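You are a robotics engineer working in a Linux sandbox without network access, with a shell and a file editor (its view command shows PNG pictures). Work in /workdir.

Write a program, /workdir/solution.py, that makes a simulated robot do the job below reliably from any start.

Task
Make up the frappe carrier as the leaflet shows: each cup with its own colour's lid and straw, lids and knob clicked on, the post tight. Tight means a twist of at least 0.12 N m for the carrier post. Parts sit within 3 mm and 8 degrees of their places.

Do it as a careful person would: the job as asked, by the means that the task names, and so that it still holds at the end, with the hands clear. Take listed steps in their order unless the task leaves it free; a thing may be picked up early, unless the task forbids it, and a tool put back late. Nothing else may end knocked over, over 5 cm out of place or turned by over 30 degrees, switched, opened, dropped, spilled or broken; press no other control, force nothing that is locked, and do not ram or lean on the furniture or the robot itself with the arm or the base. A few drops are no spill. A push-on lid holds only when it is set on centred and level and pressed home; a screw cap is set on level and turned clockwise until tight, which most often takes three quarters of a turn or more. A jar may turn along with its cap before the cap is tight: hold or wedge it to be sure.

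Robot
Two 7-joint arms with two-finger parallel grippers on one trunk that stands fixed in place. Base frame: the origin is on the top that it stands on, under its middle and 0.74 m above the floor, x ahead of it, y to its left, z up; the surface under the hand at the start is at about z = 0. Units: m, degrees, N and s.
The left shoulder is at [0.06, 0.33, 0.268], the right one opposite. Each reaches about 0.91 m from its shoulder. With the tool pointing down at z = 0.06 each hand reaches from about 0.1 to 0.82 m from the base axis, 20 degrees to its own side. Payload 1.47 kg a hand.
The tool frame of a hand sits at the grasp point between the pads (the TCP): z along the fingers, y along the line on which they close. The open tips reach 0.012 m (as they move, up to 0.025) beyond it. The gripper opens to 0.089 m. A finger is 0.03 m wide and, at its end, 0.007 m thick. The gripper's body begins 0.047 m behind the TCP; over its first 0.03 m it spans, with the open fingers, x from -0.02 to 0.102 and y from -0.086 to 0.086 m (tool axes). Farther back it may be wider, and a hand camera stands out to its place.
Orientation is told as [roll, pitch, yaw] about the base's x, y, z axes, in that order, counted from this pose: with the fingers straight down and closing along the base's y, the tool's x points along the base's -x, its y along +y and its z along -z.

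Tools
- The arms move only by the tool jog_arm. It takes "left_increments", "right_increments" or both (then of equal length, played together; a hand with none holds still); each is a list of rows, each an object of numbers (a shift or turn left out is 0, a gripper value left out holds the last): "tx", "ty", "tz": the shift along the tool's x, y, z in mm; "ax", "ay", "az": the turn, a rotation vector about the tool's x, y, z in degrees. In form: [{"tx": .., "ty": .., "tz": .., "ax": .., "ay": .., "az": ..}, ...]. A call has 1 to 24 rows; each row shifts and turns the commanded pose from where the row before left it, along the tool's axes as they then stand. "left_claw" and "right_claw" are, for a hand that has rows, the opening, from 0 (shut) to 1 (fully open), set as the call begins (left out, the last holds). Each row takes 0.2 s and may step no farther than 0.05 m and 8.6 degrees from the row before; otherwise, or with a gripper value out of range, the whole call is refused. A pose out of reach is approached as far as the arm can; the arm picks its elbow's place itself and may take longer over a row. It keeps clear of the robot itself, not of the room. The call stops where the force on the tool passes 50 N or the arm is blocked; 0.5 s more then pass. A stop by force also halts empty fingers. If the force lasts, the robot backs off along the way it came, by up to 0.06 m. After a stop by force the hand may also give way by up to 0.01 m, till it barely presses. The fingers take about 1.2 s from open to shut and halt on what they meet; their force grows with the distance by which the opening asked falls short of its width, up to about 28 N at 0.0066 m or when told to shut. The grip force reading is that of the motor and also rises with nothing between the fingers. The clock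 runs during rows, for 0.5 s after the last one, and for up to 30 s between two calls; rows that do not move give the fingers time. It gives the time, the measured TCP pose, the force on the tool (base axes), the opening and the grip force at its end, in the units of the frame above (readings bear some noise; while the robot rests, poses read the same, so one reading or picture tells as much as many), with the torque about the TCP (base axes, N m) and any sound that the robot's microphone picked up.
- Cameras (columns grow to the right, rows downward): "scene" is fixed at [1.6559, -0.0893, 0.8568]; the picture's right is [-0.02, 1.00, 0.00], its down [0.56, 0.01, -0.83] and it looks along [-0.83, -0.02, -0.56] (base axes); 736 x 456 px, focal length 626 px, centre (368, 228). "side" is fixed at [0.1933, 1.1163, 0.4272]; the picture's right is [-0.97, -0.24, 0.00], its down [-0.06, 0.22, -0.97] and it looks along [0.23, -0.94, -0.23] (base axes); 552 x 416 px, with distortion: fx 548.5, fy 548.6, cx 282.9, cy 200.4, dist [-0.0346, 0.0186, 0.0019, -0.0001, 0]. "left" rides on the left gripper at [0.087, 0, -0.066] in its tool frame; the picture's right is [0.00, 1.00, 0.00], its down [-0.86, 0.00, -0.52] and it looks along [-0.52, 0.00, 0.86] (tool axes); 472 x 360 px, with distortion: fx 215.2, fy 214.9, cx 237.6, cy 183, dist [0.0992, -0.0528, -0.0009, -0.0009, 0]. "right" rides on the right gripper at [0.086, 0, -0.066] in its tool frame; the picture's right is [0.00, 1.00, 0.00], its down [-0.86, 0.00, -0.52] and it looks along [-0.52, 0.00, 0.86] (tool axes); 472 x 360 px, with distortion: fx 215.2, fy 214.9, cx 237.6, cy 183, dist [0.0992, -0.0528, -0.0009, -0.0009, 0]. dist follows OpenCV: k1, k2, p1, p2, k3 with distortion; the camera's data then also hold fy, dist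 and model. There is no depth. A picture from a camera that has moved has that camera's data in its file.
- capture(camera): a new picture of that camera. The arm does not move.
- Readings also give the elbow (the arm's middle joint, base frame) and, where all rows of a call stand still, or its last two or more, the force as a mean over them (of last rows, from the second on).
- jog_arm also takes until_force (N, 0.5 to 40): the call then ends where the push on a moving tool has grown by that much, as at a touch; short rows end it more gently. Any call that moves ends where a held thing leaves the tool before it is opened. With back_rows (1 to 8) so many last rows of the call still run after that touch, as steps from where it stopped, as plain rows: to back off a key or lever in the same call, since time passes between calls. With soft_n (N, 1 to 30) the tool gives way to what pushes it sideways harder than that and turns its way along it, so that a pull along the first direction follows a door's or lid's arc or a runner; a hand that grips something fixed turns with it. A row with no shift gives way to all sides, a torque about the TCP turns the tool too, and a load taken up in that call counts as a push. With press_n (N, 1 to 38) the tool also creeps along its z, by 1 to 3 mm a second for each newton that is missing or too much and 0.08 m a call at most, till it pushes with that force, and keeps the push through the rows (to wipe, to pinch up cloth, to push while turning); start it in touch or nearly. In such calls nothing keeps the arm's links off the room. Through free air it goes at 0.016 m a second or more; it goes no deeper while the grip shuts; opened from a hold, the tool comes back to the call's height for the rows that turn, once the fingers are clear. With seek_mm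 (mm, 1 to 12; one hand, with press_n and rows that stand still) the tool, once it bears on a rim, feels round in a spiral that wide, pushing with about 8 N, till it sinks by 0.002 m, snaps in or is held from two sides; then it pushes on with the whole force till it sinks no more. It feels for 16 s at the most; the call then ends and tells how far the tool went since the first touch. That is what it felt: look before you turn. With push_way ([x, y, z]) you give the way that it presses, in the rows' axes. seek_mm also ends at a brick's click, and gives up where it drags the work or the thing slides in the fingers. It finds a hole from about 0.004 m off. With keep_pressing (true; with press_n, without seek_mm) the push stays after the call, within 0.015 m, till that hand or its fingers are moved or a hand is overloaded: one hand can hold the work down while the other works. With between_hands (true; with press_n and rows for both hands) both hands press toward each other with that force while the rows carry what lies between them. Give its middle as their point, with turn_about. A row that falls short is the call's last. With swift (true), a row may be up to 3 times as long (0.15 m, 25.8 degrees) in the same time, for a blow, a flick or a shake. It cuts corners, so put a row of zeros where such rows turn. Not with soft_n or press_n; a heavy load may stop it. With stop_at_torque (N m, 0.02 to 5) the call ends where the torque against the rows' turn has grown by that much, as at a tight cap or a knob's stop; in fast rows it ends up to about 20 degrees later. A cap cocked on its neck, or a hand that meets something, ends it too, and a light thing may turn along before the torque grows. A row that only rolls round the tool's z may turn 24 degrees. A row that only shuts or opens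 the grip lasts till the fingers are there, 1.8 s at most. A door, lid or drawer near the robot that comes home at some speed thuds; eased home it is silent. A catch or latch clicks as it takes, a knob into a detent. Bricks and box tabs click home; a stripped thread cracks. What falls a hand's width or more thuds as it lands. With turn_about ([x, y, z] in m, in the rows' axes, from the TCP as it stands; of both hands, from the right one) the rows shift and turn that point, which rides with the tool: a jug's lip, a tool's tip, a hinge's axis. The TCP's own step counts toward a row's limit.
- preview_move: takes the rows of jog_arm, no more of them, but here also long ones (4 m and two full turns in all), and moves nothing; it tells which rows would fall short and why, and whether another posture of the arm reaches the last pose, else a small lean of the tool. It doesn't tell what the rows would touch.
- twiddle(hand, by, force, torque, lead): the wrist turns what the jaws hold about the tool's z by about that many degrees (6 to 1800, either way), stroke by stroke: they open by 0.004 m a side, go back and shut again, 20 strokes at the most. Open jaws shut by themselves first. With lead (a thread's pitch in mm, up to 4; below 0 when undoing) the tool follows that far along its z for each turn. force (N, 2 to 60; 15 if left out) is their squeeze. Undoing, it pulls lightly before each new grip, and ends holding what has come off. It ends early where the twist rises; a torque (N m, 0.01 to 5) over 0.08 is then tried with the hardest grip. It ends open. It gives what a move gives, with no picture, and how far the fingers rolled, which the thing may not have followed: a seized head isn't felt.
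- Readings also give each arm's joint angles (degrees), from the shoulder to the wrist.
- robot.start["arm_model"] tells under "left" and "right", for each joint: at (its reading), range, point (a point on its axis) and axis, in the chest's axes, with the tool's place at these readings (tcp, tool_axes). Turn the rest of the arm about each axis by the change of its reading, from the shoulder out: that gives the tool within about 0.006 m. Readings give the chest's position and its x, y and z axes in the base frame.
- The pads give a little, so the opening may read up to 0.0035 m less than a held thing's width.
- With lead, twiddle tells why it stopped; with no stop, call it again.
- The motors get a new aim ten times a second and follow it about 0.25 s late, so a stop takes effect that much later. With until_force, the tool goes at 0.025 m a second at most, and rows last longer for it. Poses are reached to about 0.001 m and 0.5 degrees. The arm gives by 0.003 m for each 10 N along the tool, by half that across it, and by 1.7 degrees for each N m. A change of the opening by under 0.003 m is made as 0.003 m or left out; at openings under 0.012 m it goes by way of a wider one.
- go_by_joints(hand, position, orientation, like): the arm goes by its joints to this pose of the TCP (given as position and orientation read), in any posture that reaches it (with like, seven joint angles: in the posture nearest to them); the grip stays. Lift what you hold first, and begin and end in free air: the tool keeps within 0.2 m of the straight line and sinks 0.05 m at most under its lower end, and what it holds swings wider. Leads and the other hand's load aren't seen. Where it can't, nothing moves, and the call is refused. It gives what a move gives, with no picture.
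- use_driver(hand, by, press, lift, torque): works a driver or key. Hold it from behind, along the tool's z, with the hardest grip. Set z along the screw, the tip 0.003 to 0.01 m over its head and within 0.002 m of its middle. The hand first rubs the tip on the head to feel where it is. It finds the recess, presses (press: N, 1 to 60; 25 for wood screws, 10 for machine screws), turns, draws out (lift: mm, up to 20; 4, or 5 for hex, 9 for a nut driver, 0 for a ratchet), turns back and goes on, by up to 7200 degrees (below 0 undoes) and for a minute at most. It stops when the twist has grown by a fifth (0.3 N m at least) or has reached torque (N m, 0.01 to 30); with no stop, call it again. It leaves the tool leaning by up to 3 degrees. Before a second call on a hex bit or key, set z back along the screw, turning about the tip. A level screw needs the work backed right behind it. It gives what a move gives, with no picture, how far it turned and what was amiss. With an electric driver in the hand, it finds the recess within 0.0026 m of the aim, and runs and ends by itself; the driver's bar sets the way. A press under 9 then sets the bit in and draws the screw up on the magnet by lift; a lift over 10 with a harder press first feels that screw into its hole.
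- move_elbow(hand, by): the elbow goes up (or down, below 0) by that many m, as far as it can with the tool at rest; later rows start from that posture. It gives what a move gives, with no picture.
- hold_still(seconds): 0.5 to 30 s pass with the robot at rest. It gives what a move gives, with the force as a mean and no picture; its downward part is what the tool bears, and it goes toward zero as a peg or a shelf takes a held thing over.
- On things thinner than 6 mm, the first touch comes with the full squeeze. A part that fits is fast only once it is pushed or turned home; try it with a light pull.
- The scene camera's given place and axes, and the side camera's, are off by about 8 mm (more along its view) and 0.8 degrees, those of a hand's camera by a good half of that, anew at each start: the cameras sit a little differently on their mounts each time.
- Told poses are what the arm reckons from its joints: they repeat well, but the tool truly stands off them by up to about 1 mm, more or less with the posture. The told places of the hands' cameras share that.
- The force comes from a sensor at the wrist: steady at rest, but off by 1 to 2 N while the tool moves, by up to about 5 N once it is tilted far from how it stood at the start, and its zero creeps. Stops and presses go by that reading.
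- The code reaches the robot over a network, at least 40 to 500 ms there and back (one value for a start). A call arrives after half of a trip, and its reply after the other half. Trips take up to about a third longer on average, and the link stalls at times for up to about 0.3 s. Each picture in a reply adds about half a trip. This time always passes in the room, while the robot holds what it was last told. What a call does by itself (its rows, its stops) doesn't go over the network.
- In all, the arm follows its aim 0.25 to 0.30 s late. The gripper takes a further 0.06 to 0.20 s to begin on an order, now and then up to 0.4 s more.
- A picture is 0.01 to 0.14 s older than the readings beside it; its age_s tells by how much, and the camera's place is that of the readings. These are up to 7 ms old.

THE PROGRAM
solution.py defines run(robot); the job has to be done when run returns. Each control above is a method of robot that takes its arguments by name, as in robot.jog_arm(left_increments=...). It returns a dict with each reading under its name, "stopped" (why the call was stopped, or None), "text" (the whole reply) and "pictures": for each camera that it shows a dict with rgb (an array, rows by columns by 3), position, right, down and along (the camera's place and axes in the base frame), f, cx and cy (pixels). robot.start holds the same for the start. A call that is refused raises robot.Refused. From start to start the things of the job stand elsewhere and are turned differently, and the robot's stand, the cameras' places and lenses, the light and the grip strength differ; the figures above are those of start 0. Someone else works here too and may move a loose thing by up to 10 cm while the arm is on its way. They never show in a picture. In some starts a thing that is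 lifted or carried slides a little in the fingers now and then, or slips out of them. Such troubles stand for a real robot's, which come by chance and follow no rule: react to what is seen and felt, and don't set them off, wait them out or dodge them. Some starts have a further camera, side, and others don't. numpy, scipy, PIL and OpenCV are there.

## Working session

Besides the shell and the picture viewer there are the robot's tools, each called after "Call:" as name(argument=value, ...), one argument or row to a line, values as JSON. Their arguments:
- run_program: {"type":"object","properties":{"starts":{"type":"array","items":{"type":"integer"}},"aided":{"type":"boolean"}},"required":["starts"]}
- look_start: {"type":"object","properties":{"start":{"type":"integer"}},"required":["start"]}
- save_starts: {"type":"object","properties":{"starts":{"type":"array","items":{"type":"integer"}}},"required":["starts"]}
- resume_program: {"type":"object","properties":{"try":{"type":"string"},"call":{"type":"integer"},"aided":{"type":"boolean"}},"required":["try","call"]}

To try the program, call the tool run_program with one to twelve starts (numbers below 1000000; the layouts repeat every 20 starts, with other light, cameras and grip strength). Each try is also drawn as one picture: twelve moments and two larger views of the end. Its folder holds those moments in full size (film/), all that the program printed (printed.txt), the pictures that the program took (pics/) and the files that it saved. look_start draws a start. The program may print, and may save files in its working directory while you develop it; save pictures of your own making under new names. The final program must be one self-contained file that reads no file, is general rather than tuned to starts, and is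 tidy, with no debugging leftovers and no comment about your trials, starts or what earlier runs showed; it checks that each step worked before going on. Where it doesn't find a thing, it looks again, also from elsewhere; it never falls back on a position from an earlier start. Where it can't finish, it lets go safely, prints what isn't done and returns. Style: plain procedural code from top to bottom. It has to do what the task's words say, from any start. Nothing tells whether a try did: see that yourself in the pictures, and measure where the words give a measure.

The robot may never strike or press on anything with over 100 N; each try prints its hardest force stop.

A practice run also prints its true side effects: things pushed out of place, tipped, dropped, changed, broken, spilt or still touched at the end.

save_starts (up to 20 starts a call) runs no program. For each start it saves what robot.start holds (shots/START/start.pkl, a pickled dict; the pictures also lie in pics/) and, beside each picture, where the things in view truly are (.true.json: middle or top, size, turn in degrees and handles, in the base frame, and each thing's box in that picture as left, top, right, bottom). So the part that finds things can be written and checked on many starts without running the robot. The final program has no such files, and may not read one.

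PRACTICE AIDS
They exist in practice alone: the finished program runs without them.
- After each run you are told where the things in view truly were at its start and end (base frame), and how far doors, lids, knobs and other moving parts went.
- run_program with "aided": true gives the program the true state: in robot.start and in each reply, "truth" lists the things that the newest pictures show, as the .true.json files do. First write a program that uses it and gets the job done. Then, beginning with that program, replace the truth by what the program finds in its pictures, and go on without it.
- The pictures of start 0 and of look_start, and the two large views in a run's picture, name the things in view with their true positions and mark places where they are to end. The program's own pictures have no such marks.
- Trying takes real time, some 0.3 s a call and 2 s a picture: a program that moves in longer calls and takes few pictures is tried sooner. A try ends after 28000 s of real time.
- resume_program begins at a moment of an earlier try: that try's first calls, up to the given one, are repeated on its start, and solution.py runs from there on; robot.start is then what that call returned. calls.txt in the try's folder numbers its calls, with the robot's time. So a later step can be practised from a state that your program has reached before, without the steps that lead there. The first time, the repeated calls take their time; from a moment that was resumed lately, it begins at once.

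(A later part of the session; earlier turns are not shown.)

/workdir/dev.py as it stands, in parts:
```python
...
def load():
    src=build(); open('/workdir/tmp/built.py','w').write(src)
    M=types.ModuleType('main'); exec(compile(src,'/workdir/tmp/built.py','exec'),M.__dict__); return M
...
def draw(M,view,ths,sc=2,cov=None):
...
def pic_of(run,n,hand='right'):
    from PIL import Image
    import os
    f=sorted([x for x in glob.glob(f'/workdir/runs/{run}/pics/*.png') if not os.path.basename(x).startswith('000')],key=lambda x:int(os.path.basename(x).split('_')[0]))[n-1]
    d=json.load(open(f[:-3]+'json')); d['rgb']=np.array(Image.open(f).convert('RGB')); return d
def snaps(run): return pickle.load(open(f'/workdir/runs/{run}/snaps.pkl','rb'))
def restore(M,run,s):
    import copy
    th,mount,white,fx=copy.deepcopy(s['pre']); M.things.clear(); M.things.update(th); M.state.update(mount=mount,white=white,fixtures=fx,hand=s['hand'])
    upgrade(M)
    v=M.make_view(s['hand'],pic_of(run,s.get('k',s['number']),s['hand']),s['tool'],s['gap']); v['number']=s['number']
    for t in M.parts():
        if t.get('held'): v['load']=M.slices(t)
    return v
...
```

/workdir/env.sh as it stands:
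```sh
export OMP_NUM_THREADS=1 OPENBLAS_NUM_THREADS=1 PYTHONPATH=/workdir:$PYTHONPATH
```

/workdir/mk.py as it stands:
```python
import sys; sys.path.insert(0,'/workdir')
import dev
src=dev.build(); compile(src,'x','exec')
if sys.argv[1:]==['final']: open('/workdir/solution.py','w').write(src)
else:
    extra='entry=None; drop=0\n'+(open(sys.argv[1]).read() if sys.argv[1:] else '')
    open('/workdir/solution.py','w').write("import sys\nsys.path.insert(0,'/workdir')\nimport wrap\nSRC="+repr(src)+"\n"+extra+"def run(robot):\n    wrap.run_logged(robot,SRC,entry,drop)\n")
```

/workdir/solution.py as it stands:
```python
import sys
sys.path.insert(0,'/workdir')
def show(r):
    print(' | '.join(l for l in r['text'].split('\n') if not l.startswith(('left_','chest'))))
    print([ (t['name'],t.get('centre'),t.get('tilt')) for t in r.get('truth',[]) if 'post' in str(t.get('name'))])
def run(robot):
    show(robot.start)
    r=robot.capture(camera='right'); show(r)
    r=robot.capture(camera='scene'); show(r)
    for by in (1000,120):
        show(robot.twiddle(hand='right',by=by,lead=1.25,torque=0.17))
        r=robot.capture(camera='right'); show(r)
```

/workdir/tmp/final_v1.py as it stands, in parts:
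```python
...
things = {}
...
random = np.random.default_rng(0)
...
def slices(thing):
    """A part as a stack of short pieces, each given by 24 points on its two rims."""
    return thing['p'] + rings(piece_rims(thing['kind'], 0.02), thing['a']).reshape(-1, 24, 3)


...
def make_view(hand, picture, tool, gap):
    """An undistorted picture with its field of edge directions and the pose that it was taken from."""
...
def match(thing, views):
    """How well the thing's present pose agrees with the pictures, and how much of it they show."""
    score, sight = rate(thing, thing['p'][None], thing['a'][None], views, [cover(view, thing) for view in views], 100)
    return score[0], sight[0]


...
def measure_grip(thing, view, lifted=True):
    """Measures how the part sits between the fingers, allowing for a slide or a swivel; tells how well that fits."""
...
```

```bash
cd /workdir; for f in runs/01[3-7]*/log.txt; do grep -H "= measure_grip.* post " $f | head -4 | sed -e 's/runs.//; s/.log.txt//; s/  */ /g' | cut -c1-170; done | awk '{print}' | head -120
```

```text
013_start10: 37 133.5 = measure_grip 0.6089 post p [ 0.2289 -0.0369 0.0085] tilt 0.4 held [ -1.1 -0.5 137.6] 0.0 ERR [-0.6 0.9 0.5] true tilt 0 m 0.61/1.0 v13 
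014_start12: 37 134.0 = measure_grip 0.6810 post p [ 0.2999 -0.0393 0.0081] tilt 0.5 held [ -0.1 -1.1 137.4] 0.2 ERR [-0.5 -0.9 0.1] true tilt 0 m 0.68/1.0 v13 
014_start12: 42 146.4 = measure_grip 0.6308 post p [ 0.5064 -0.1006 0.033 ] tilt 1.0 held [ 2.8 -0.5 157.3] 1.3 ERR [-0.3 0.2 -0. ] true tilt 0 m 0.63/1.0 v14 
014_start14: 37 127.2 = measure_grip 0.6528 post p [ 0.2995 -0.0381 0.0085] tilt 0.7 held [ 0.7 -0.1 136.5] 0.0 ERR [-1.3 0.5 0.5] true tilt 1 m 0.65/0.9 v13 
014_start14: 69 203.4 = measure_grip 0.6933 post p [ 0.2464 -0.1674 0.0004] tilt 0.4 held [ -0.5 -0. 136.4] 0.1 ERR [-1.1 0.8 0.4] true tilt 0 m 0.69/0.9 v21 
014_start14: 73 213.2 = measure_grip 0.6885 post p [ 0.5048 -0.1004 0.0527] tilt 0.2 held [ -0.5 -0.4 136.4] 0.2 ERR [-1.2 0.3 0.7] true tilt 0 m 0.69/0.9 v22 
014_start15: 36 123.0 = measure_grip 0.6679 post p [ 0.3008 -0.0381 0.0078] tilt 0.6 held [ 1.3 0.3 137.1] 0.6 ERR [ 0.1 0.6 -0.2] true tilt 0 m 0.67/1.0 v13 
014_start15: 64 189.8 = measure_grip 0.6345 post p [ 0.3514 -0.1483 0.0086] tilt 0.5 held [ 1.6 -0.1 136.9] 0.7 ERR [-0.2 1.1 0.6] true tilt 0 m 0.63/1.0 v21 
014_start15: 68 198.7 = measure_grip 0.6768 post p [ 0.5058 -0.102 0.0312] tilt 0.3 held [ 2.5 -0.5 158. ] 1.1 ERR [-0.5 0.8 -0.8] true tilt 0 m 0.68/1.0 v22 
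014_start15: 72 207.8 = measure_grip 0.6938 post p [ 0.5065 -0.1015 0.0526] tilt 0.3 held [ 2.1 -0.8 157.8] 1.0 ERR [-0.7 0.3 -0.4] true tilt 0 m 0.69/1.0 v23 
014_start16: 38 125.1 = measure_grip 0.5884 post p [ 0.3018 -0.0395 0.0083] tilt 0.6 held [ 0.1 0.1 137.6] 0.2 ERR [ 0.8 -1.4 0.3] true tilt 1 m 0.59/1.0 v13 
014_start16: 43 135.6 = measure_grip 0.5974 post p [ 0.5073 -0.1043 0.0527] tilt 0.3 held [ -0.5 0.5 137.7] 0.0 ERR [ 0.2 -1.9 -0.3] true tilt 0 m 0.60/1.0 v14 
014_start17: 38 122.7 = measure_grip 0.6080 post p [ 0.266 -0.0734 0.0088] tilt 0.6 held [ -0.4 -0.6 136.1] 0.2 ERR [0.3 0.8 0.8] true tilt 1 m 0.61/1.0 v13 
014_start17: 43 133.5 = measure_grip 0.6533 post p [ 0.4718 -0.1358 0.052 ] tilt 0.7 held [ 0.4 -0.1 136.8] 0.6 ERR [-0. 0.8 -0. ] true tilt 0 m 0.65/0.9 v14 
014_start18: 39 134.8 = measure_grip 0.5551 post p [ 0.23 -0.038 0.0079] tilt 0.2 held [ -0.4 -0.1 137. ] 0.1 ERR [-0.3 0.9 -0.1] true tilt 0 m 0.56/1.0 v14 
014_start18: 44 145.0 = measure_grip 0.6454 post p [ 0.4337 -0.101 0.052 ] tilt 0.4 held [ -0.6 -0.7 137.2] 0.1 ERR [-0.1 0.5 0. ] true tilt 0 m 0.65/1.0 v15 
014_start19: 36 124.9 = measure_grip 0.5971 post p [ 0.2303 -0.0387 0.008 ] tilt 0.3 held [ 0.6 0. 136.8] 0.2 ERR [-0.1 0.1 -0. ] true tilt 0 m 0.60/1.0 v13 
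014_start19: 41 136.4 = measure_grip 0.5692 post p [ 0.4354 -0.1054 0.052 ] tilt 0.4 held [ -0.3 0.3 136.9] 0.1 ERR [ 0.3 -0.8 -0. ] true tilt 0 m 0.57/1.0 v14 
014_start28: 38 124.3 = measure_grip 0.6055 post p [ 0.265 -0.0735 0.0078] tilt 0.4 held [ 0. -0.3 136.7] 0.4 ERR [-0.4 0.2 -0.2] true tilt 0 m 0.61/1.0 v13 
014_start29: 38 127.6 = measure_grip 0.5703 post p [ 0.23 -0.0399 0.0081] tilt 0.5 held [ -0.3 0.5 137.3] -0.1 ERR [ 0.2 -1.5 0.1] true tilt 0 m 0.57/0.9 v13 
014_start29: 69 198.3 = measure_grip 0.6013 post p [ 0.2301 -0.1259 0.0002] tilt 0.1 held [ -0.3 -0.1 136.3] -0.0 ERR [-0.9 -2. 0.2] true tilt 0 m 0.60/1.0 v21 
014_start29: 73 207.1 = measure_grip 0.6250 post p [ 0.4364 -0.1035 0.0525] tilt 0.4 held [ -0.4 0.3 136.4] 0.0 ERR [ 0.1 -1. -0.5] true tilt 0 m 0.63/1.0 v22 
014_start30: 35 125.9 = measure_grip 0.5693 post p [ 0.2273 -0.0417 -0.0002] tilt 1.3 held [ -4. 0.8 138.4] -1.3 ERR [-1. -0.9 -8.2] true tilt 0 m 0.57/1.0 v13 
014_start30: 67 199.7 = measure_grip 0.6500 post p [ 0.2055 -0.2136 -0.0005] tilt 0.5 held [ -0.2 -0.3 137.4] -0.1 ERR [-1. -0.2 -0.5] true tilt 0 m 0.65/1.0 v21 
014_start30: 71 209.5 = measure_grip 0.6388 post p [ 0.4334 -0.1017 0.0519] tilt 0.2 held [ -0.3 -0.6 137.5] -0.1 ERR [-1.3 0.2 -1.1] true tilt 1 m 0.64/1.0 v22 
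014_start31: 38 124.6 = measure_grip 0.5744 post p [ 0.2665 -0.0747 0.0078] tilt 0.6 held [ 0.5 -0.3 137.1] 0.5 ERR [ 0.7 -0.5 -0.2] true tilt 1 m 0.57/1.0 v13 
014_start31: 70 203.5 = measure_grip 0.6288 post p [ 0.2575 -0.2439 -0.0003] tilt 0.3 held [ 0.6 -0. 136.5] 0.3 ERR [ 0.4 -0.3 -0.3] true tilt 0 m 0.63/1.0 v21 
014_start31: 74 212.8 = measure_grip 0.6345 post p [ 0.4709 -0.1378 0.0526] tilt 0.3 held [ 0.5 -0.2 136.8] 0.3 ERR [ 0.9 -0.5 -0.4] true tilt 0 m 0.63/1.0 v22 
014_start42: 38 134.4 = measure_grip 0.6559 post p [ 0.3016 -0.0389 0.0077] tilt 0.4 held [ 0.4 0.3 137.2] 0.3 ERR [ 0.3 -0.3 -0.3] true tilt 0 m 0.66/1.0 v13 
014_start42: 70 217.7 = measure_grip 0.6564 post p [ 0.2494 -0.1918 -0.0002] tilt 0.4 held [ -0.6 -0.1 136.9] 0.2 ERR [ 0. -0.2 -0.2] true tilt 0 m 0.66/1.0 v21 
014_start42: 74 228.7 = measure_grip 0.6804 post p [ 0.5069 -0.1012 0.0529] tilt 0.3 held [ -0.4 -0.1 137. ] 0.4 ERR [-0.5 -0.5 -0.1] true tilt 0 m 0.68/1.0 v22 
015_start41: 39 144.6 = measure_grip 0.6466 post p [ 0.2305 -0.038 0.008 ] tilt 0.5 held [ 1. 0.3 136.7] 0.8 ERR [ 0.1 0.4 -0. ] true tilt 0 m 0.65/1.0 v13 
015_start41: 44 156.4 = measure_grip 0.6503 post p [ 0.4349 -0.1018 0.0519] tilt 0.4 held [ 0.6 0. 136.7] 0.7 ERR [ 0.1 -1.3 -0.1] true tilt 0 m 0.65/1.0 v14 
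015_start43: 40 137.5 = measure_grip 0.6274 post p [ 0.2671 -0.0737 0.0077] tilt 0.5 held [ 0.1 -0.3 137.4] 0.4 ERR [ 1.5 0.7 -0.3] true tilt 0 m 0.63/0.9 v13 
015_start43: 45 148.5 = measure_grip 0.6984 post p [ 0.4711 -0.1371 0.0516] tilt 0.1 held [ -0.5 0.1 137.7] 0.2 ERR [ 1. 0.1 -0.4] true tilt 0 m 0.70/0.9 v14 
015_start44: 39 131.1 = measure_grip 0.6631 post p [ 0.2658 -0.0738 0.0079] tilt 0.3 held [ 1. 0. 136.] 0.5 ERR [ 0.7 -0.3 -0.1] true tilt 0 m 0.66/0.9 v13 
015_start44: 44 140.9 = measure_grip 0.6995 post p [ 0.4697 -0.1383 0.0525] tilt 0.2 held [ 0.4 -0.3 135.7] 0.4 ERR [-0.3 -0.9 -0.5] true tilt 0 m 0.70/0.9 v14 
015_start45: 40 129.6 = measure_grip 0.6342 post p [ 0.2645 -0.075 0.0085] tilt 0.6 held [ -0.4 -0.6 136.4] 0.0 ERR [-1.3 -0.8 0.5] true tilt 0 m 0.63/1.0 v13 
015_start45: 45 139.5 = measure_grip 0.6920 post p [ 0.4692 -0.1388 0.052 ] tilt 0.1 held [ -0.6 -0.5 136.6] 0.1 ERR [-0.9 -1.9 0. ] true tilt 0 m 0.69/1.0 v14 
015_start46: 38 129.3 = measure_grip 0.6726 post p [ 0.3012 -0.0377 0.0074] tilt 0.4 held [ 0.2 -0.5 137.5] 0.3 ERR [-0.1 0.9 -0.6] true tilt 0 m 0.67/1.0 v13 
015_start46: 43 139.4 = measure_grip 0.6724 post p [ 0.5058 -0.1021 0.0526] tilt 0.1 held [ -0.1 -0.2 137.3] 0.4 ERR [-0.2 0.1 -0.4] true tilt 0 m 0.67/1.0 v14 
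015_start47: 42 139.8 = measure_grip 0.5931 post p [ 0.3011 -0.0375 0.0085] tilt 0.3 held [ -0. 0.2 136.6] 0.2 ERR [0.7 1.3 0.5] true tilt 0 m 0.59/1.0 v13 
015_start47: 47 149.7 = measure_grip 0.6480 post p [ 0.5047 -0.1017 0.0524] tilt 0.4 held [ -0.4 0.1 137.1] 0.2 ERR [0.3 0.2 0.4] true tilt 0 m 0.65/1.0 v14 
015_start48: 40 141.6 = measure_grip 0.6248 post p [ 0.2666 -0.0736 0.0085] tilt 0.3 held [ 0.8 -0.3 136.3] 0.5 ERR [ 1.6 -0. 0.5] true tilt 0 m 0.62/1.0 v13 
015_start48: 45 153.6 = measure_grip 0.6673 post p [ 0.4714 -0.1375 0.0521] tilt 0.5 held [ 0.3 0.1 137.1] 0.5 ERR [ 0.8 -0.3 0.1] true tilt 0 m 0.67/1.0 v14 
015_start49: 39 135.3 = measure_grip 0.6566 post p [ 0.2279 -0.0388 0.008 ] tilt 0.5 held [ -0.4 -0.2 136.8] 0.4 ERR [-1.8 -0.7 0. ] true tilt 1 m 0.66/1.0 v13 
015_start49: 44 146.3 = measure_grip 0.6475 post p [ 0.4326 -0.102 0.0519] tilt 0.3 held [ -1. -0.7 136.8] 0.3 ERR [-2. -0.1 -0.1] true tilt 0 m 0.65/1.0 v14 
015_start50: 39 134.4 = measure_grip 0.6710 post p [ 0.2293 -0.0398 0.0081] tilt 0.4 held [ 0.4 -1.1 136.8] 0.4 ERR [-0.6 -1.4 0.1] true tilt 0 m 0.67/1.0 v13 
015_start50: 44 144.5 = measure_grip 0.7013 post p [ 0.4334 -0.1045 0.0517] tilt 0.2 held [ -0.2 -0.3 137.5] 0.4 ERR [-0.6 -1.2 -0.3] true tilt 0 m 0.70/1.0 v14 
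015_start51: 40 128.4 = measure_grip 0.6043 post p [ 0.2655 -0.0726 0.0084] tilt 0.3 held [ -0. 0.5 137.9] 0.2 ERR [0.3 1.1 0.4] true tilt 1 m 0.60/1.0 v13 
015_start51: 45 139.2 = measure_grip 0.6595 post p [ 0.4681 -0.1363 0.052 ] tilt 0.5 held [ -0.6 0.1 138.1] 0.0 ERR [0.4 0.1 0. ] true tilt 0 m 0.66/1.0 v14 
015_start53: 37 134.6 = measure_grip 0.6049 post p [ 0.3001 -0.0393 0.0085] tilt 0.2 held [ 0.7 -0. 136.8] 0.3 ERR [-0.2 -0.5 0.5] true tilt 0 m 0.60/1.0 v13 
015_start53: 42 145.3 = measure_grip 0.6477 post p [ 0.5055 -0.1028 0.0527] tilt 0.2 held [ 0.4 0.4 136.6] 0.3 ERR [-0.7 -0.8 0.7] true tilt 0 m 0.65/1.0 v14 
015_start55: 39 128.1 = measure_grip 0.6215 post p [ 0.2999 -0.0386 0.0079] tilt 0.5 held [ 1.4 0.1 136.6] 0.4 ERR [-0.7 0.2 -0.1] true tilt 0 m 0.62/1.0 v13 
015_start55: 44 137.9 = measure_grip 0.6367 post p [ 0.5038 -0.1023 0.0525] tilt 0.1 held [ 0.7 -0.5 136.7] 0.2 ERR [-1. -0.4 -0.5] true tilt 0 m 0.64/1.0 v14 
017_start61: 39 134.4 = measure_grip 0.5833 post p [ 0.23 -0.0391 0.0076] tilt 0.4 held [ 1.2 -0.1 137.5] 0.7 ERR [-0. -0.7 -0.4] true tilt 0 m 0.58/1.0 v13 
017_start61: 44 145.6 = measure_grip 0.6534 post p [ 0.4334 -0.1041 0.0524] tilt 0.4 held [ 0.5 -0.3 137.6] 0.6 ERR [-0.2 -0.7 -0.6] true tilt 1 m 0.65/1.0 v14 
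017_start62: 39 131.2 = measure_grip 0.6312 post p [ 0.3013 -0.0385 0.0084] tilt 0.5 held [ 1. 0.2 136.8] 0.6 ERR [ 0.3 -0.2 0.4] true tilt 0 m 0.63/1.0 v13 
017_start62: 44 141.7 = measure_grip 0.6669 post p [ 0.507 -0.1021 0.0527] tilt 0.6 held [ 1.2 0.5 137. ] 0.8 ERR [ 0.3 -0.6 -0.3] true tilt 0 m 0.67/1.0 v14 
017_start64: 40 129.6 = measure_grip 0.6408 post p [ 0.2661 -0.0739 0.009 ] tilt 0.6 held [ 0.5 0.6 136. ] 0.5 ERR [ 1.4 -0.7 1. ] true tilt 0 m 0.64/1.0 v13 
017_start64: 45 140.1 = measure_grip 0.6461 post p [ 0.4698 -0.1379 0.052 ] tilt 0.3 held [ 0.2 0.5 136.2] 0.5 ERR [ 1.1 -0.6 0. ] true tilt 1 m 0.65/1.0 v14 
017_start66: 39 126.1 = measure_grip 0.6402 post p [ 0.3012 -0.0394 0.0076] tilt 0.4 held [ 0.1 -0.2 137.1] 0.2 ERR [ 0. -1. -0.4] true tilt 0 m 0.64/1.0 v13 
017_start66: 44 136.1 = measure_grip 0.6774 post p [ 0.505 -0.1035 0.053 ] tilt 0.1 held [ -0.3 -0. 137. ] 0.3 ERR [-0. -1.4 -0. ] true tilt 0 m 0.68/1.0 v14 
017_start72: 39 125.8 = measure_grip 0.6476 post p [ 0.3006 -0.0387 0.0081] tilt 0.4 held [ -0.1 -1. 136.3] 0.1 ERR [ 0.3 -0.2 0.1] true tilt 0 m 0.65/1.0 v13 
017_start72: 44 136.1 = measure_grip 0.6748 post p [ 0.5048 -0.1031 0.0519] tilt 0.1 held [ -0.4 -0.6 136.7] 0.2 ERR [-0.4 -1.1 -0.1] true tilt 0 m 0.67/1.0 v14 
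017_start73: 39 133.5 = measure_grip 0.6017 post p [ 0.2997 -0.0385 0.009 ] tilt 0.3 held [ -0.2 -0.7 137.1] -0.2 ERR [-0.7 0.5 1. ] true tilt 0 m 0.60/0.9 v13 
017_start73: 68 207.2 = measure_grip 0.6065 post p [ 0.3371 -0.0501 0.0088] tilt 0.5 held [ 0.4 -0.2 135.8] 0.3 ERR [-1.5 -0.1 0.8] true tilt 0 m 0.61/0.9 v21 
017_start73: 74 218.5 = measure_grip 0.6410 post p [ 0.5028 -0.1029 0.0445] tilt 0.7 held [ -1. -0.9 163.4] -0.4 ERR [-1.2 0.5 0.5] true tilt 1 m 0.64/1.0 v22 
017_start73: 76 221.3 = measure_grip 0.6527 post p [ 0.5017 -0.1031 0.0525] tilt 0.5 held [ -1.7 -0.8 163.6] -0.6 ERR [-0.8 0.4 0.5] true tilt 0 m 0.65/1.0 v23 
017_start74: 39 133.2 = measure_grip 0.6147 post p [ 0.2997 -0.0379 0.0082] tilt 0.4 held [ 0.8 -1.3 137.2] 0.7 ERR [-0.8 0.9 0.2] true tilt 0 m 0.61/0.9 v13 
017_start74: 44 143.7 = measure_grip 0.6056 post p [ 0.5037 -0.103 0.0522] tilt 0.2 held [ 0.7 -0.8 137.3] 0.9 ERR [-1.2 -0.6 0.2] true tilt 1 m 0.61/1.0 v14 
017_start75: 40 127.1 = measure_grip 0.6396 post p [ 0.3009 -0.0392 0.0086] tilt 0.7 held [ 0.5 -0.5 136.9] 0.4 ERR [ 0.3 -1.1 0.6] true tilt 1 m 0.64/0.9 v13 
017_start75: 45 137.0 = measure_grip 0.6822 post p [ 0.5051 -0.1028 0.0514] tilt 0.1 held [ -0.3 -0.2 137.3] 0.3 ERR [ 0.1 -1.6 0.4] true tilt 0 m 0.68/0.9 v14 
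017_start75: 52 146.2 = measure_grip 0.6716 post p [ 0.506 -0.1028 0.0497] tilt 0.7 held [ 0.4 0.6 140.1] 0.7 ERR [-0.9 -1.7 -0.3] true tilt 1 m 0.67/1.0 v15 
017_start76: 40 143.0 = measure_grip 0.6633 post p [ 0.2997 -0.0385 0.0075] tilt 0.5 held [ 0.8 0.4 137.2] 0.4 ERR [-0.9 0.4 -0.5] true tilt 0 m 0.66/1.0 v13 
017_start76: 45 154.4 = measure_grip 0.6749 post p [ 0.5046 -0.1025 0.052 ] tilt 0.2 held [ 0.2 -0.3 137.3] 0.4 ERR [-1.5 0.3 -1. ] true tilt 0 m 0.67/1.0 v14 
017_start77: 40 143.4 = measure_grip 0.6328 post p [ 0.2648 -0.0743 0.0079] tilt 0.8 held [ 1.3 -0.4 136.8] 0.6 ERR [-0.6 -1.3 -0.1] true tilt 0 m 0.63/1.0 v13 
017_start77: 45 155.6 = measure_grip 0.6476 post p [ 0.4693 -0.1379 0.0522] tilt 0.3 held [ 0.6 -0.1 136.8] 0.5 ERR [-0.7 -1.6 -0.8] true tilt 1 m 0.65/1.0 v14 
017_start78: 49 160.4 = measure_grip 0.5583 post p [ 0.2311 -0.0389 0.008 ] tilt 0.4 held [ 0.2 0.1 136.9] 0.2 ERR [ 1.4 -0.3 0. ] true tilt 0 m 0.56/1.0 v17 
017_start78: 54 170.8 = measure_grip 0.6633 post p [ 0.4355 -0.1028 0.052 ] tilt 0.2 held [ -0.3 -0.1 137.3] 0.2 ERR [ 0.6 -0.6 -1. ] true tilt 0 m 0.66/1.0 v18 
017_start79: 38 132.1 = measure_grip 0.6016 post p [ 0.2293 -0.0384 0.0079] tilt 0.6 held [ 0.3 -0.9 136.3] 0.3 ERR [-0.6 0.3 -0.1] true tilt 0 m 0.60/1.0 v13 
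017_start79: 43 142.6 = measure_grip 0.5867 post p [ 0.433 -0.1038 0.0527] tilt 0.4 held [ -0.8 -0.6 136.2] 0.0 ERR [-1.8 -0.2 -0.3] true tilt 1 m 0.59/1.0 v14 
```

```bash
cd /workdir; W=230 ./L 017_start61 30 70 | grep -v "look_at\|measure_carrier"
```

```text
 30 85.2 > j 20 {'claw': 1.0} [0.2877,-0.0422,0.2301] [-0.1,-14.9,105.3] gap 0.0887 F [0.4,0.5,0.1] 
 31 89.9 > move_elbow {'by': 0.02} [0.2877,-0.0422,0.2301] [-0.1,-14.9,105.3] gap 0.0887 F [0.2,0.2,-0.1] 
 32 91.3 = survey None cpu 64.3
 32 91.3 mount {'left': [0.0,0.0,0.0,0.0,0.0,0.0],'right': [0.8,3.4,5.4,-5.7,-1.0,-0.9],'scene': [-6.4,-2.2,-9.0,9.2,-10.5,7.2]} {'left': array([133.,122.,110.]),'right': array([115.7569,109.6879,102.0612],dtype=float32),'scene': 
 32 91.3 carrier 0.00 ([0.435,-0.1034,-0.0],[-0.7086,0.7056,-0.0])
 32 91.3 mat 0.54 ([0.4457,-0.0928,-0.0],[-0.707,0.7072,-0.0])
 32 91.3 leaflet 0.54 ([0.404,-0.4803,-0.0],[-0.7738,0.6334,-0.0])
 32 91.3 rack 0.00 ([0.1875,0.1015,0.0],[-0.7095,0.7047,-0.0])
 32 91.3 red cup 0.86 p [ 0.5356 -0.273 0.0084] tilt 0.0 ERR [ 0.6 -1. 0.4] tt 0
 32 91.3 yellow cup 0.73 p [ 0.3521 -0.2553 0.0242] tilt 88.4 ERR [ 0.2 -1.1 -0.5] tt 88
 32 91.3 green cup 0.79 p [ 0.5749 -0.377 0.0082] tilt 0.0 ERR [ 0.9 -1. 0.2] tt 0
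 32 91.3 blue cup 0.87 p [ 0.4799 -0.3445 0.0082] tilt 0.0 ERR [ 0.9 -0.5 0.2] tt 0
 32 91.3 red lid 0.70 p [ 0.6422 -0.0699 0.0084] tilt 0.0
 32 91.3 yellow lid 0.74 p [ 0.6986 -0.2141 0.0084] tilt 0.0
 32 91.3 green lid 0.68 p [ 0.8063 -0.2466 0.0085] tilt 0.0
 32 91.3 blue lid 0.76 p [ 0.6125 -0.4624 0.0088] tilt 0.0
 32 91.3 red straw 0.54 p [0.2002 0.0889 0.0094] tilt 0.0 ERR [ 0.2 -1.1 -0.6] tt 0
 32 91.3 yellow straw 0.56 p [0.2258 0.0634 0.0095] tilt 0.0 ERR [-0.2 -0.6 -0.5] tt 0
 32 91.3 green straw 0.63 p [0.1749 0.1141 0.0096] tilt 0.0 ERR [-0.1 -0.9 -0.4] tt 0
 32 91.3 blue straw 0.61 p [0.1489 0.1398 0.0098] tilt 0.0 ERR [-0.1 -1.2 -0.2] tt 0
 32 91.3 sugar tin 0.63 p [0.3254 0.0628 0.0081] tilt 0.0 ERR [ 0.4 -1.2 0.1] tt 0
 32 91.3 coffee tin 0.76 p [0.2723 0.123 0.0081] tilt 0.0 ERR [ 0.3 -1. 0.1] tt 0
 32 91.3 knob 0.73 p [0.2598 0.0196 0.0077] tilt 0.0 ERR [-0.2 -1.4 -0.8] tt 0
 32 91.3 post 0.70 p [ 0.2304 -0.04 0.0078] tilt 0.0 ERR [ 0.4 -1. -0.2] tt 0
 32 91.3 milk pot 1 0.76 p [0.4573 0.0721 0.0084] tilt 0.0 ERR [ 0.3 -0.9 0.4] tt 0
 32 91.3 milk pot 2 0.71 p [0.3787 0.1438 0.0079] tilt 0.0 ERR [-0.3 -0.2 -0.1] tt 0
 32 91.3 milk pot 3 0.71 p [ 0.2763 -0.1284 0.0077] tilt 0.0 ERR [ 0.3 -1.4 -0.3] tt 0
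 32 91.3 milk pot 4 0.63 p [ 0.1949 -0.0636 0.0074] tilt 0.0 ERR [ 0.9 -0.6 -0.6] tt 0
 32 91.3 bring post
 32 91.3 take post
 32 91.3 = plan ([0.2304,-0.04,0.1448],..,0.0200,0.0340) post p [ 0.2304 -0.04 0.0078] tilt 0.0 ERR [ 0.4 -1. -0.2] tt 0 cpu 2.1
 33 91.3 > j 20 {'claw': 0.38} [0.2306,-0.0394,0.2047] [0.0,-0.2,-125.4] gap 0.034 F [0.1,0.1,0.1] 
 34 126.3 = locate True post p [ 0.2298 -0.0393 0.0078] tilt 0.0 ERR [-0.2 -0.3 -0.2] tt 0 m 0.63/0.9 v12 
 34 126.3 grip post [0.2298,-0.0393,0.1448]
 35 126.3 > j 1 [0.2298,-0.0389,0.199] [-0.2,0.2,-125.5] gap 0.034 F [0.2,-0.1,0.0] 
 36 128.8 > j 9 {'uf': 5} [0.2294,-0.0399,0.1567] [0.3,0.2,-125.0] gap 0.034 F [0.2,0.0,0.0] 
 37 131.3 > j 4 {'uf': 5} [0.23,-0.0392,0.1453] [0.0,-0.4,-125.0] gap 0.034 F [0.1,0.3,0.2] 
 38 132.9 > j 1 {'claw': 0.0} [0.2299,-0.0394,0.1451] [0.0,-0.4,-125.0] gap 0.0195 F [0.3,0.1,0.3] 
 39 134.4 = measure_grip 0.5833 post p [ 0.23 -0.0391 0.0076] tilt 0.4 held [ 1.2 -0.1 137.5] 0.7 ERR [-0. -0.7 -0.4] tt 0 m 0.58/1.0 v13 
 39 134.4 = grip None post p [ 0.23 -0.0391 0.0076] tilt 0.4 held [ 1.2 -0.1 137.5] 0.7 ERR [-0. -0.7 -0.4] tt 0 
 40 134.4 > j 6 [0.2298,-0.0388,0.1859] [0.0,-0.3,-125.0] gap 0.0195 F [0.3,-0.1,-0.9] 
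 40 137.7 = take None post p [ 0.23 -0.0384 0.0484] tilt 0.5 held [ 1.2 -0.1 137.5] 0.7 ERR [-0.1 0. 40.4] tt 0 cpu 4.5
 40 137.7 put_in post
 40 137.7 line_up post
 41 137.7 > j 1 [0.2305,-0.0399,0.2012] [-0.1,-0.3,-125.0] gap 0.0195 F [0.3,0.2,-0.7] 
 42 140.5 > j 12 [0.435,-0.1024,0.2152] [0.4,-0.4,-120.1] gap 0.0195 F [0.2,-0.1,-0.7] 
 43 143.7 > j 6 {'uf': 5} [0.4347,-0.1026,0.19] [0.0,-1.0,-120.1] gap 0.0195 F [0.1,0.1,-0.7] 
 44 145.6 = measure_grip 0.6534 post p [ 0.4334 -0.1041 0.0524] tilt 0.4 held [ 0.5 -0.3 137.6] 0.6 ERR [-0.2 -0.7 -0.6] tt 1 m 0.65/1.0 v14 
 44 145.6 = line_up True post p [ 0.4334 -0.1041 0.0524] tilt 0.4 held [ 0.5 -0.3 137.6] 0.6 ERR [-0.2 -0.7 -0.6] tt 1 cpu 3.8
 44 145.6 lower post
 44 145.6 feel_for_seat post
 45 145.6 > j 2 {'uf': 4} [0.4343,-0.103,0.1844] [0.4,-0.4,-120.1] gap 0.0195 F [0.4,0.3,-0.5] 
 46 149.0 > j 3 {'uf': 4} [0.4357,-0.1025,0.1789] [-0.1,-0.5,-120.1] gap 0.0195 F [0.4,0.1,-0.6] 
 47 150.3 > j 9 {'uf': 3} [0.435,-0.1026,0.1691] [0.0,-0.5,-120.1] gap 0.0195 F [-1.4,-0.9,0.2] STOP row 9 : touch
 47 153.0 = feel_for_seat [0.4347,-0.1033,0.0275] post p [ 0.4343 -0.1031 0.0315] tilt 0.1 held [ 0.5 -0.3 137.6] 0.6 ERR [ 0.4 -0.2 -21.5] tt 1 
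 48 153.0 > j 7 {'uf': 3} [0.435,-0.1026,0.1691] [0.0,-0.5,-120.1] gap 0.0195 F [-1.2,-0.6,-0.1] STOP row 3 : touch
 48 154.3 = lower True post p [ 0.4343 -0.1031 0.0315] tilt 0.1 held [ 0.5 -0.3 137.6] 0.6 ERR [ 0.4 -0.2 -21.5] tt 1 
 48 154.3 tighten post
 49 154.3 > twiddle {'by': 1000,'lead': 1.25,'torque': 0.17} [0.4344,-0.1021,0.1655] [0.9,-0.4,139.7] gap 0.0295 F [0.3,0.1,-0.1] 
 50 215.8 > twiddle {'by': 120,'lead': 1.25,'torque': 0.17} [0.4348,-0.1028,0.1645] [0.2,0.0,119.1] gap 0.0307 F [0.2,0.2,-0.1] STOP the twist at the wrist rose to the torque asked for
 50 237.0 = tighten True post p [ 0.4343 -0.1031 0.0315] tilt 0.1 ERR [ 0.4 -0.2 -21.5] tt 1 
 51 237.0 > j 1 {'claw': 0.38} [0.4348,-0.1028,0.1645] [0.2,0.0,119.1] gap 0.0335 F [0.1,0.3,0.1] 
 52 238.5 > j 6 [0.4349,-0.1023,0.2243] [0.2,0.1,119.1] gap 0.0335 F [0.5,0.5,-0.3] 
 53 240.5 = measure_seat 0.6384 post p [ 0.4347 -0.1037 0.0275] tilt 0.0 ERR [ 0.7 -0.7 -0.5] tt 0 m 0.64/1.0 v15 
 53 240.5 = put_in True post p [ 0.4347 -0.1037 0.0275] tilt 0.0 ERR [ 0.7 -0.7 -0.5] tt 0 cpu 5.1
 53 240.5 give_up
 53 240.5 = give_up None 
 53 240.5 = bring None post p [ 0.4347 -0.1037 0.0275] tilt 0.0 ERR [ 0.7 -0.7 -0.5] tt 0 cpu 9.7
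 53 240.5 CHECKPOINT 53 post
 53 240.5 bring knob
 53 240.5 take knob
 53 240.5 = plan ([0.2612,0.0093,0.0434],..,0.0360,0.0500) knob p [0.2598 0.0196 0.0077] tilt 0.0 ERR [-0.2 -1.4 -0.8] tt 0 
 54 240.5 > j 12 {'claw': 0.56} [0.2606,0.0093,0.1038] [0.0,-9.8,97.8] gap 0.0495 F [0.4,0.7,0.3] 
 55 246.0 = locate True knob p [0.26 0.0199 0.0077] tilt 0.0 ERR [-0. -1.1 -0.8] tt 0 m 0.70/1.0 v16 
 55 246.0 grip knob [0.2614,0.0096,0.0434]
 56 246.0 > j 1 [0.2622,0.0098,0.0982] [-0.1,-9.8,97.9] gap 0.0495 F [0.4,0.5,0.0] 
 57 248.4 > j 9 {'uf': 5} [0.2617,0.0099,0.055] [0.2,-10.5,97.8] gap 0.0495 F [0.5,0.6,0.0] 
 58 250.9 > j 4 {'uf': 5} [0.261,0.0094,0.0435] [-0.1,-9.9,97.3] gap 0.0495 F [0.6,0.7,0.0] 
 59 252.5 > j 1 {'claw': 0.0} [0.2609,0.0093,0.0437] [-0.2,-9.9,97.4] gap 0.0355 F [0.9,0.8,0.3] 
 60 254.0 = measure_grip 0.5493 knob p [0.2594 0.0199 0.0077] tilt 0.2 held [-4.4 0.2 37.3] 9.8 ERR [ 0.4 -1.1 -0.8] tt 0 m 0.55/1.0 v17 
 60 254.0 = grip None knob p [0.2594 0.0199 0.0077] tilt 0.2 held [-4.4 0.2 37.3] 9.8 ERR [ 0.4 -1.1 -0.8] tt 0 
 60 254.0 = take None knob p [0.2594 0.0199 0.0077] tilt 0.2 held [-4.4 0.2 37.3] 9.8 ERR [ 0.4 -1.1 -0.8] tt 0 cpu 3.0
 60 254.0 put_in knob
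 60 254.0 line_up knob
 61 254.0 > j 2 [0.2616,0.0092,0.0789] [-0.1,-9.9,97.4] gap 0.0355 F [0.5,0.5,0.0] 
 62 258.1 > j 21 [0.4423,-0.1106,0.2849] [0.2,-9.8,134.8] gap 0.0355 F [0.5,0.3,-0.3] 
 63 263.0 > j 5 {'uf': 5} [0.4423,-0.1104,0.2605] [-0.3,-10.0,135.4] gap 0.0355 F [0.0,0.4,-0.2] 
 64 264.8 = measure_grip 0.6642 knob p [ 0.4342 -0.1029 0.2248] tilt 0.4 held [-4.6 0.5 37.1] 9.8 ERR [ 0.2 -1. -0.8] tt 0 m 0.66/1.0 v18 
 64 264.8 = line_up True knob p [ 0.4342 -0.1029 0.2248] tilt 0.4 held [-4.6 0.5 37.1] 9.8 ERR [ 0.2 -1. -0.8] tt 0 cpu 3.0
 64 264.8 lower knob
 64 264.8 feel_for_seat knob
 65 264.8 > j 6 {'uf': 4} [0.4421,-0.1114,0.2331] [0.0,-9.4,135.3] gap 0.0355 F [0.4,0.3,-0.3] 
 66 268.6 > j 3 {'uf': 4} [0.4439,-0.1101,0.2288] [0.2,-9.8,135.3] gap 0.0355 F [0.6,0.4,-0.3] 
 67 270.0 > j 10 {'uf': 3} [0.4434,-0.1112,0.2236] [-0.2,-10.1,135.4] gap 0.0355 F [0.2,0.0,0.5] STOP row 8 : touch
 68 272.3 > j 2 {'uf': 4} [0.4425,-0.1107,0.2337] [0.2,-9.8,135.3] gap 0.0355 F [0.4,0.2,-0.4] 
 69 273.4 > j 3 {'uf': 4} [0.4423,-0.1108,0.2277] [0.0,-9.3,135.4] gap 0.0355 F [0.5,0.2,-0.1] 
 70 274.8 > j 9 {'uf': 3} [0.4426,-0.1111,0.218] [-0.2,-10.0,135.4] gap 0.0355 F [0.5,0.1,-0.1] 
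 70 277.3 = feel_for_seat [0.4345,-0.1034,0.1775] knob p [ 0.4345 -0.1037 0.1823] tilt 0.3 held [-4.6 0.5 37.1] 9.8 ERR [ 0.5 -1.8 -43.2] tt 0 
```

```bash
cd /workdir; cat > tmp/e7.py <<'E'
def entry(M,robot):
    import os
    s=int(os.getcwd().split('start')[-1])
    np_=M.next_part
    if s==108:
        br=M.bring
        def bring(t):
            if t['kind']!='post': raise RuntimeError('dev stop')
            br(t)
        M.bring=bring
    tk=M.take; n=[0]
    def take(t):
        if n[0]>=2: raise SystemExit
        try: return tk(t)
        except RuntimeError as e:
            n[0]+='no way' in str(e); raise
    M.take=take
    try: M.run(robot)
    except SystemExit: pass
E
python3 mk.py tmp/e7.py
```

```text
(no output)
```

Call:
run_program(
  starts=[107,108],
  aided=true,
)

```text
start 107: the program ran to its end; ended at 1317 s after 545 calls; force stops 0; side effects: none; picture: runs/020_start107/film.png
truly, at the start (base frame, m): red frappe cup middle [0.645, -0.246, 0.058], turned 135.0 degrees; red drinking straw middle [0.271, 0.09, 0.085], turned 135.0 degrees; blue frappe cup middle [0.467, -0.265, 0.058], turned 29.0 degrees; blue drinking straw middle [0.22, 0.141, 0.085], turned 135.0 degrees; yellow frappe cup middle [0.534, -0.317, 0.058], turned -36.0 degrees; yellow drinking straw middle [0.296, 0.064, 0.085], turned 135.0 degrees; green frappe cup middle [0.712, -0.293, 0.058], turned -51.0 degrees; green drinking straw middle [0.245, 0.115, 0.085], turned 135.0 degrees; milk portion pot middle [0.248, -0.09, 0.015], turned -44.0 degrees; milk portion pot middle [0.346, 0.211, 0.022], turned -79.0 degrees; milk portion pot middle [0.56, 0.061, 0.022], turned -46.0 degrees; milk portion pot middle [0.257, 0.191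, 0.022], turned -118.0 degrees; coffee tin middle [0.336, 0.096, 0.042], turned -113.0 degrees; sugar tin middle [0.317, 0.009, 0.042], turned -150.0 degrees; carrier post middle [0.301, -0.039, 0.089], turned 135.0 degrees; carrying knob middle [0.245, -0.002, 0.025], turned -135.0 degrees
truly, at the end (base frame, m): red frappe cup middle [0.506, -0.165, 0.066], turned -52.0 degrees; red drinking straw middle [0.507, -0.165, 0.095], turned 101.0 degrees; blue frappe cup middle [0.441, -0.099, 0.066], turned 170.0 degrees; blue drinking straw middle [0.441, -0.099, 0.095], turned 94.0 degrees; yellow frappe cup middle [0.57, -0.102, 0.066], turned -35.0 degrees; yellow drinking straw middle [0.57, -0.101, 0.095], turned 106.0 degrees; green frappe cup middle [0.505, -0.039, 0.066], turned -37.0 degrees; green drinking straw middle [0.505, -0.039, 0.095], turned 110.0 degrees; milk portion pot middle [0.545, -0.221, 0.03], turned -113.0 degrees; milk portion pot middle [0.466, 0.018, 0.03], turned -87.0 degrees; milk portion pot middle [0.625, -0.142, 0.03], turned -37.0 degrees; milk portion pot middle [0.387, -0.061, 0.03], turned -88.0 degrees; coffee tin middle [0.585, -0.181, 0.05], turned -114.0 degrees; sugar tin middle [0.428, -0.021, 0.05], turned -82.0 degrees; carrier post middle [0.506, -0.102, 0.109], turned 141.0 degrees; carrying knob middle [0.506, -0.102, 0.195], turned -128.0 degrees
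All parts are in place.

start 108: the program ran to its end; ended at 266 s after 58 calls; force stops 0; side effects: none; picture: runs/020_start108/film.png
truly, at the start (base frame, m): red frappe cup middle [0.65, -0.34, 0.058], turned 154.0 degrees; red drinking straw middle [0.235, 0.054, 0.085], turned 135.0 degrees; blue frappe cup middle [0.501, -0.364, 0.058], turned 94.0 degrees; blue drinking straw middle [0.185, 0.105, 0.085], turned 135.0 degrees; yellow frappe cup middle [0.38, -0.34, 0.026], turned 141.0 degrees; yellow drinking straw middle [0.261, 0.029, 0.085], turned 135.0 degrees; green frappe cup middle [0.61, -0.411, 0.058], turned 135.0 degrees; green drinking straw middle [0.21, 0.08, 0.085], turned 135.0 degrees; milk portion pot middle [0.577, -0.006, 0.022], turned -63.0 degrees; milk portion pot middle [0.146, 0.029, 0.022], turned -32.0 degrees; milk portion pot middle [0.42, 0.078, 0.022], turned 153.0 degrees; milk portion pot middle [0.317, 0.161, 0.022], turned 74.0 degrees; coffee tin middle [0.308, 0.088, 0.042], turned 135.0 degrees; sugar tin middle [0.333, 0.023, 0.042], turned 0.0 degrees; carrier post middle [0.265, -0.074, 0.089], turned 135.0 degrees; carrying knob middle [0.209, 0.004, 0.025], turned -40.0 degrees
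truly, at the end (base frame, m): red frappe cup middle [0.65, -0.34, 0.058], turned 154.0 degrees; red drinking straw middle [0.235, 0.054, 0.085], turned 135.0 degrees; blue frappe cup middle [0.501, -0.364, 0.058], turned 94.0 degrees; blue drinking straw middle [0.185, 0.105, 0.085], turned 135.0 degrees; yellow frappe cup middle [0.38, -0.34, 0.026], turned 141.0 degrees; yellow drinking straw middle [0.261, 0.029, 0.085], turned 135.0 degrees; green frappe cup middle [0.61, -0.411, 0.058], turned 135.0 degrees; green drinking straw middle [0.21, 0.08, 0.085], turned 135.0 degrees; milk portion pot middle [0.577, -0.006, 0.022], turned -63.0 degrees; milk portion pot middle [0.146, 0.029, 0.022], turned -32.0 degrees; milk portion pot middle [0.42, 0.078, 0.022], turned 153.0 degrees; milk portion pot middle [0.317, 0.161, 0.022], turned 74.0 degrees; coffee tin middle [0.308, 0.088, 0.042], turned 135.0 degrees; sugar tin middle [0.333, 0.023, 0.042], turned 0.0 degrees; carrier post middle [0.469, -0.138, 0.109], turned 141.0 degrees; carrying knob middle [0.209, 0.004, 0.025], turned -40.0 degrees
Stopping: dev stop
Not done: red cup, yellow cup, green cup, blue cup, red lid, yellow lid, green lid, blue lid, red straw, yellow straw, green straw, blue straw, sugar tin, coffee tin, knob, milk pot 1, milk pot 2, milk pot 3, milk pot 4
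```

```bash
cd /workdir; cp tmp/final_v1.py solution.py; . ./env.sh; grep "measure_grip\|mount" runs/020_start108/log.txt | cut -c1-250; grep -c . runs/020_start107/log.txt; grep "PRINT\|slipped" runs/020_start107/log.txt | cut -c1-200; cat > tmp/p108.py <<'E'
from dev import *
M=load()
S=[s for s in snaps('020_start108') if s['what']=='measure_grip']
print([(s['k'],s['number']) for s in S])
def exact_tool(pic,s,run):
    p0=pic_of(run,s['k']); C0=np.stack([p0['right'],p0['down'],p0['along']],1); C=np.stack([pic['right'],pic['down'],pic['along']],1)
    R=C@C0.T@s['tool'][1]; off=(np.array(p0['position'])-s['tool'][0])@s['tool'][1]
    return np.array(pic['position'])-R@off,R
for seed in range(4):
    M.random=np.random.default_rng(seed)
    restore(M,'020_start108',S[0]); t=M.things['post']; ims=[]
    for k in (13,14,15):
        pic=pic_of('018_start108',k); tool=exact_tool(pic,S[0],'020_start108')
        if k>13: t['p'],t['a']=tool[0]+tool[1]@t['held'][0],tool[1]@t['held'][1]
        v=M.make_view('right',pic,tool,0.0195); v['number']=k; v['load']=M.slices(t)
        before=M.match(t,[v])[0]
        sc=M.measure_grip(t,v,lifted=k>13)
        print(seed,k,'before %.2f after %.2f'%(before,sc),(t['held'][0]*1000).round(1),np.degrees(np.arctan2(-t['held'][1][0],-t['held'][1][2])).round(1))
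        ims.append(draw(M,v,[t],3,t)[200:1080,400:1020])
    cv2.imwrite('tmp/o%d.png'%seed,np.hstack(ims))
E
python3 tmp/p108.py
```

```text
  31   95.2 mount {'left': [0.0, 0.0, 0.0, 0.0, 0.0, 0.0], 'right': [-4.1, -2.8, -5.5, -8.3, 2.1, -4.7], 'scene': [-6.3, 2.0, -8.0, -0.3, -6.0, -0.8]} {'left': array([133., 122., 110.]), 'right': array([108.8575,  97.246 ,  83.4015], dtype=float32), 
  40  145.1    = measure_grip 0.4595 post p [ 0.2529 -0.0825  0.0097] tilt 7.4 held [-15.3  -2.1 135.8] -7.5 ERR [-3.3 -2.8  1. ] true tilt 0 m 0.46/1.0 v13 
  45  157.7    = measure_grip 0.6177 post p [ 0.481  -0.129   0.0529] tilt 7.0 held [ -1.   -1.4 136.8] -0.4 ERR [-0.9  1.1  0.3] true tilt 7 m 0.62/0.9 v14 
  49  167.2    = measure_grip 0.6630 post p [ 0.4692 -0.1373  0.0523] tilt 0.4 held [ -0.9  -1.8 136.7] -0.2 ERR [-1.3  0.7  1.3] true tilt 0 m 0.66/0.9 v15 
1104
 545 1317.4 PRINT All parts are in place.
[(13, 13), (14, 14), (15, 15)]
0 13 before 0.41 after 0.56 [ -0.5  -1.4 136. ] -0.3
0 14 before 0.62 after 0.64 [ -0.8  -1.6 136.2] -0.3
0 15 before 0.65 after 0.65 [ -0.9  -1.8 136.4] -0.3
1 13 before 0.41 after 0.56 [ -0.5  -1.4 136. ] -0.3
1 14 before 0.62 after 0.64 [ -0.9  -1.6 136.3] -0.4
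1 15 before 0.65 after 0.66 [ -0.9  -1.8 136.5] -0.2
2 13 before 0.41 after 0.56 [ -0.5  -1.4 136. ] -0.3
2 14 before 0.62 after 0.64 [ -0.9  -1.6 136.3] -0.4
2 15 before 0.65 after 0.65 [ -1.   -1.8 136.4] -0.3
3 13 before 0.41 after 0.56 [ -0.5  -1.4 136. ] -0.3
3 14 before 0.62 after 0.64 [ -0.8  -1.6 136.2] -0.3
3 15 before 0.65 after 0.66 [ -0.9  -1.8 136.5] -0.3
```

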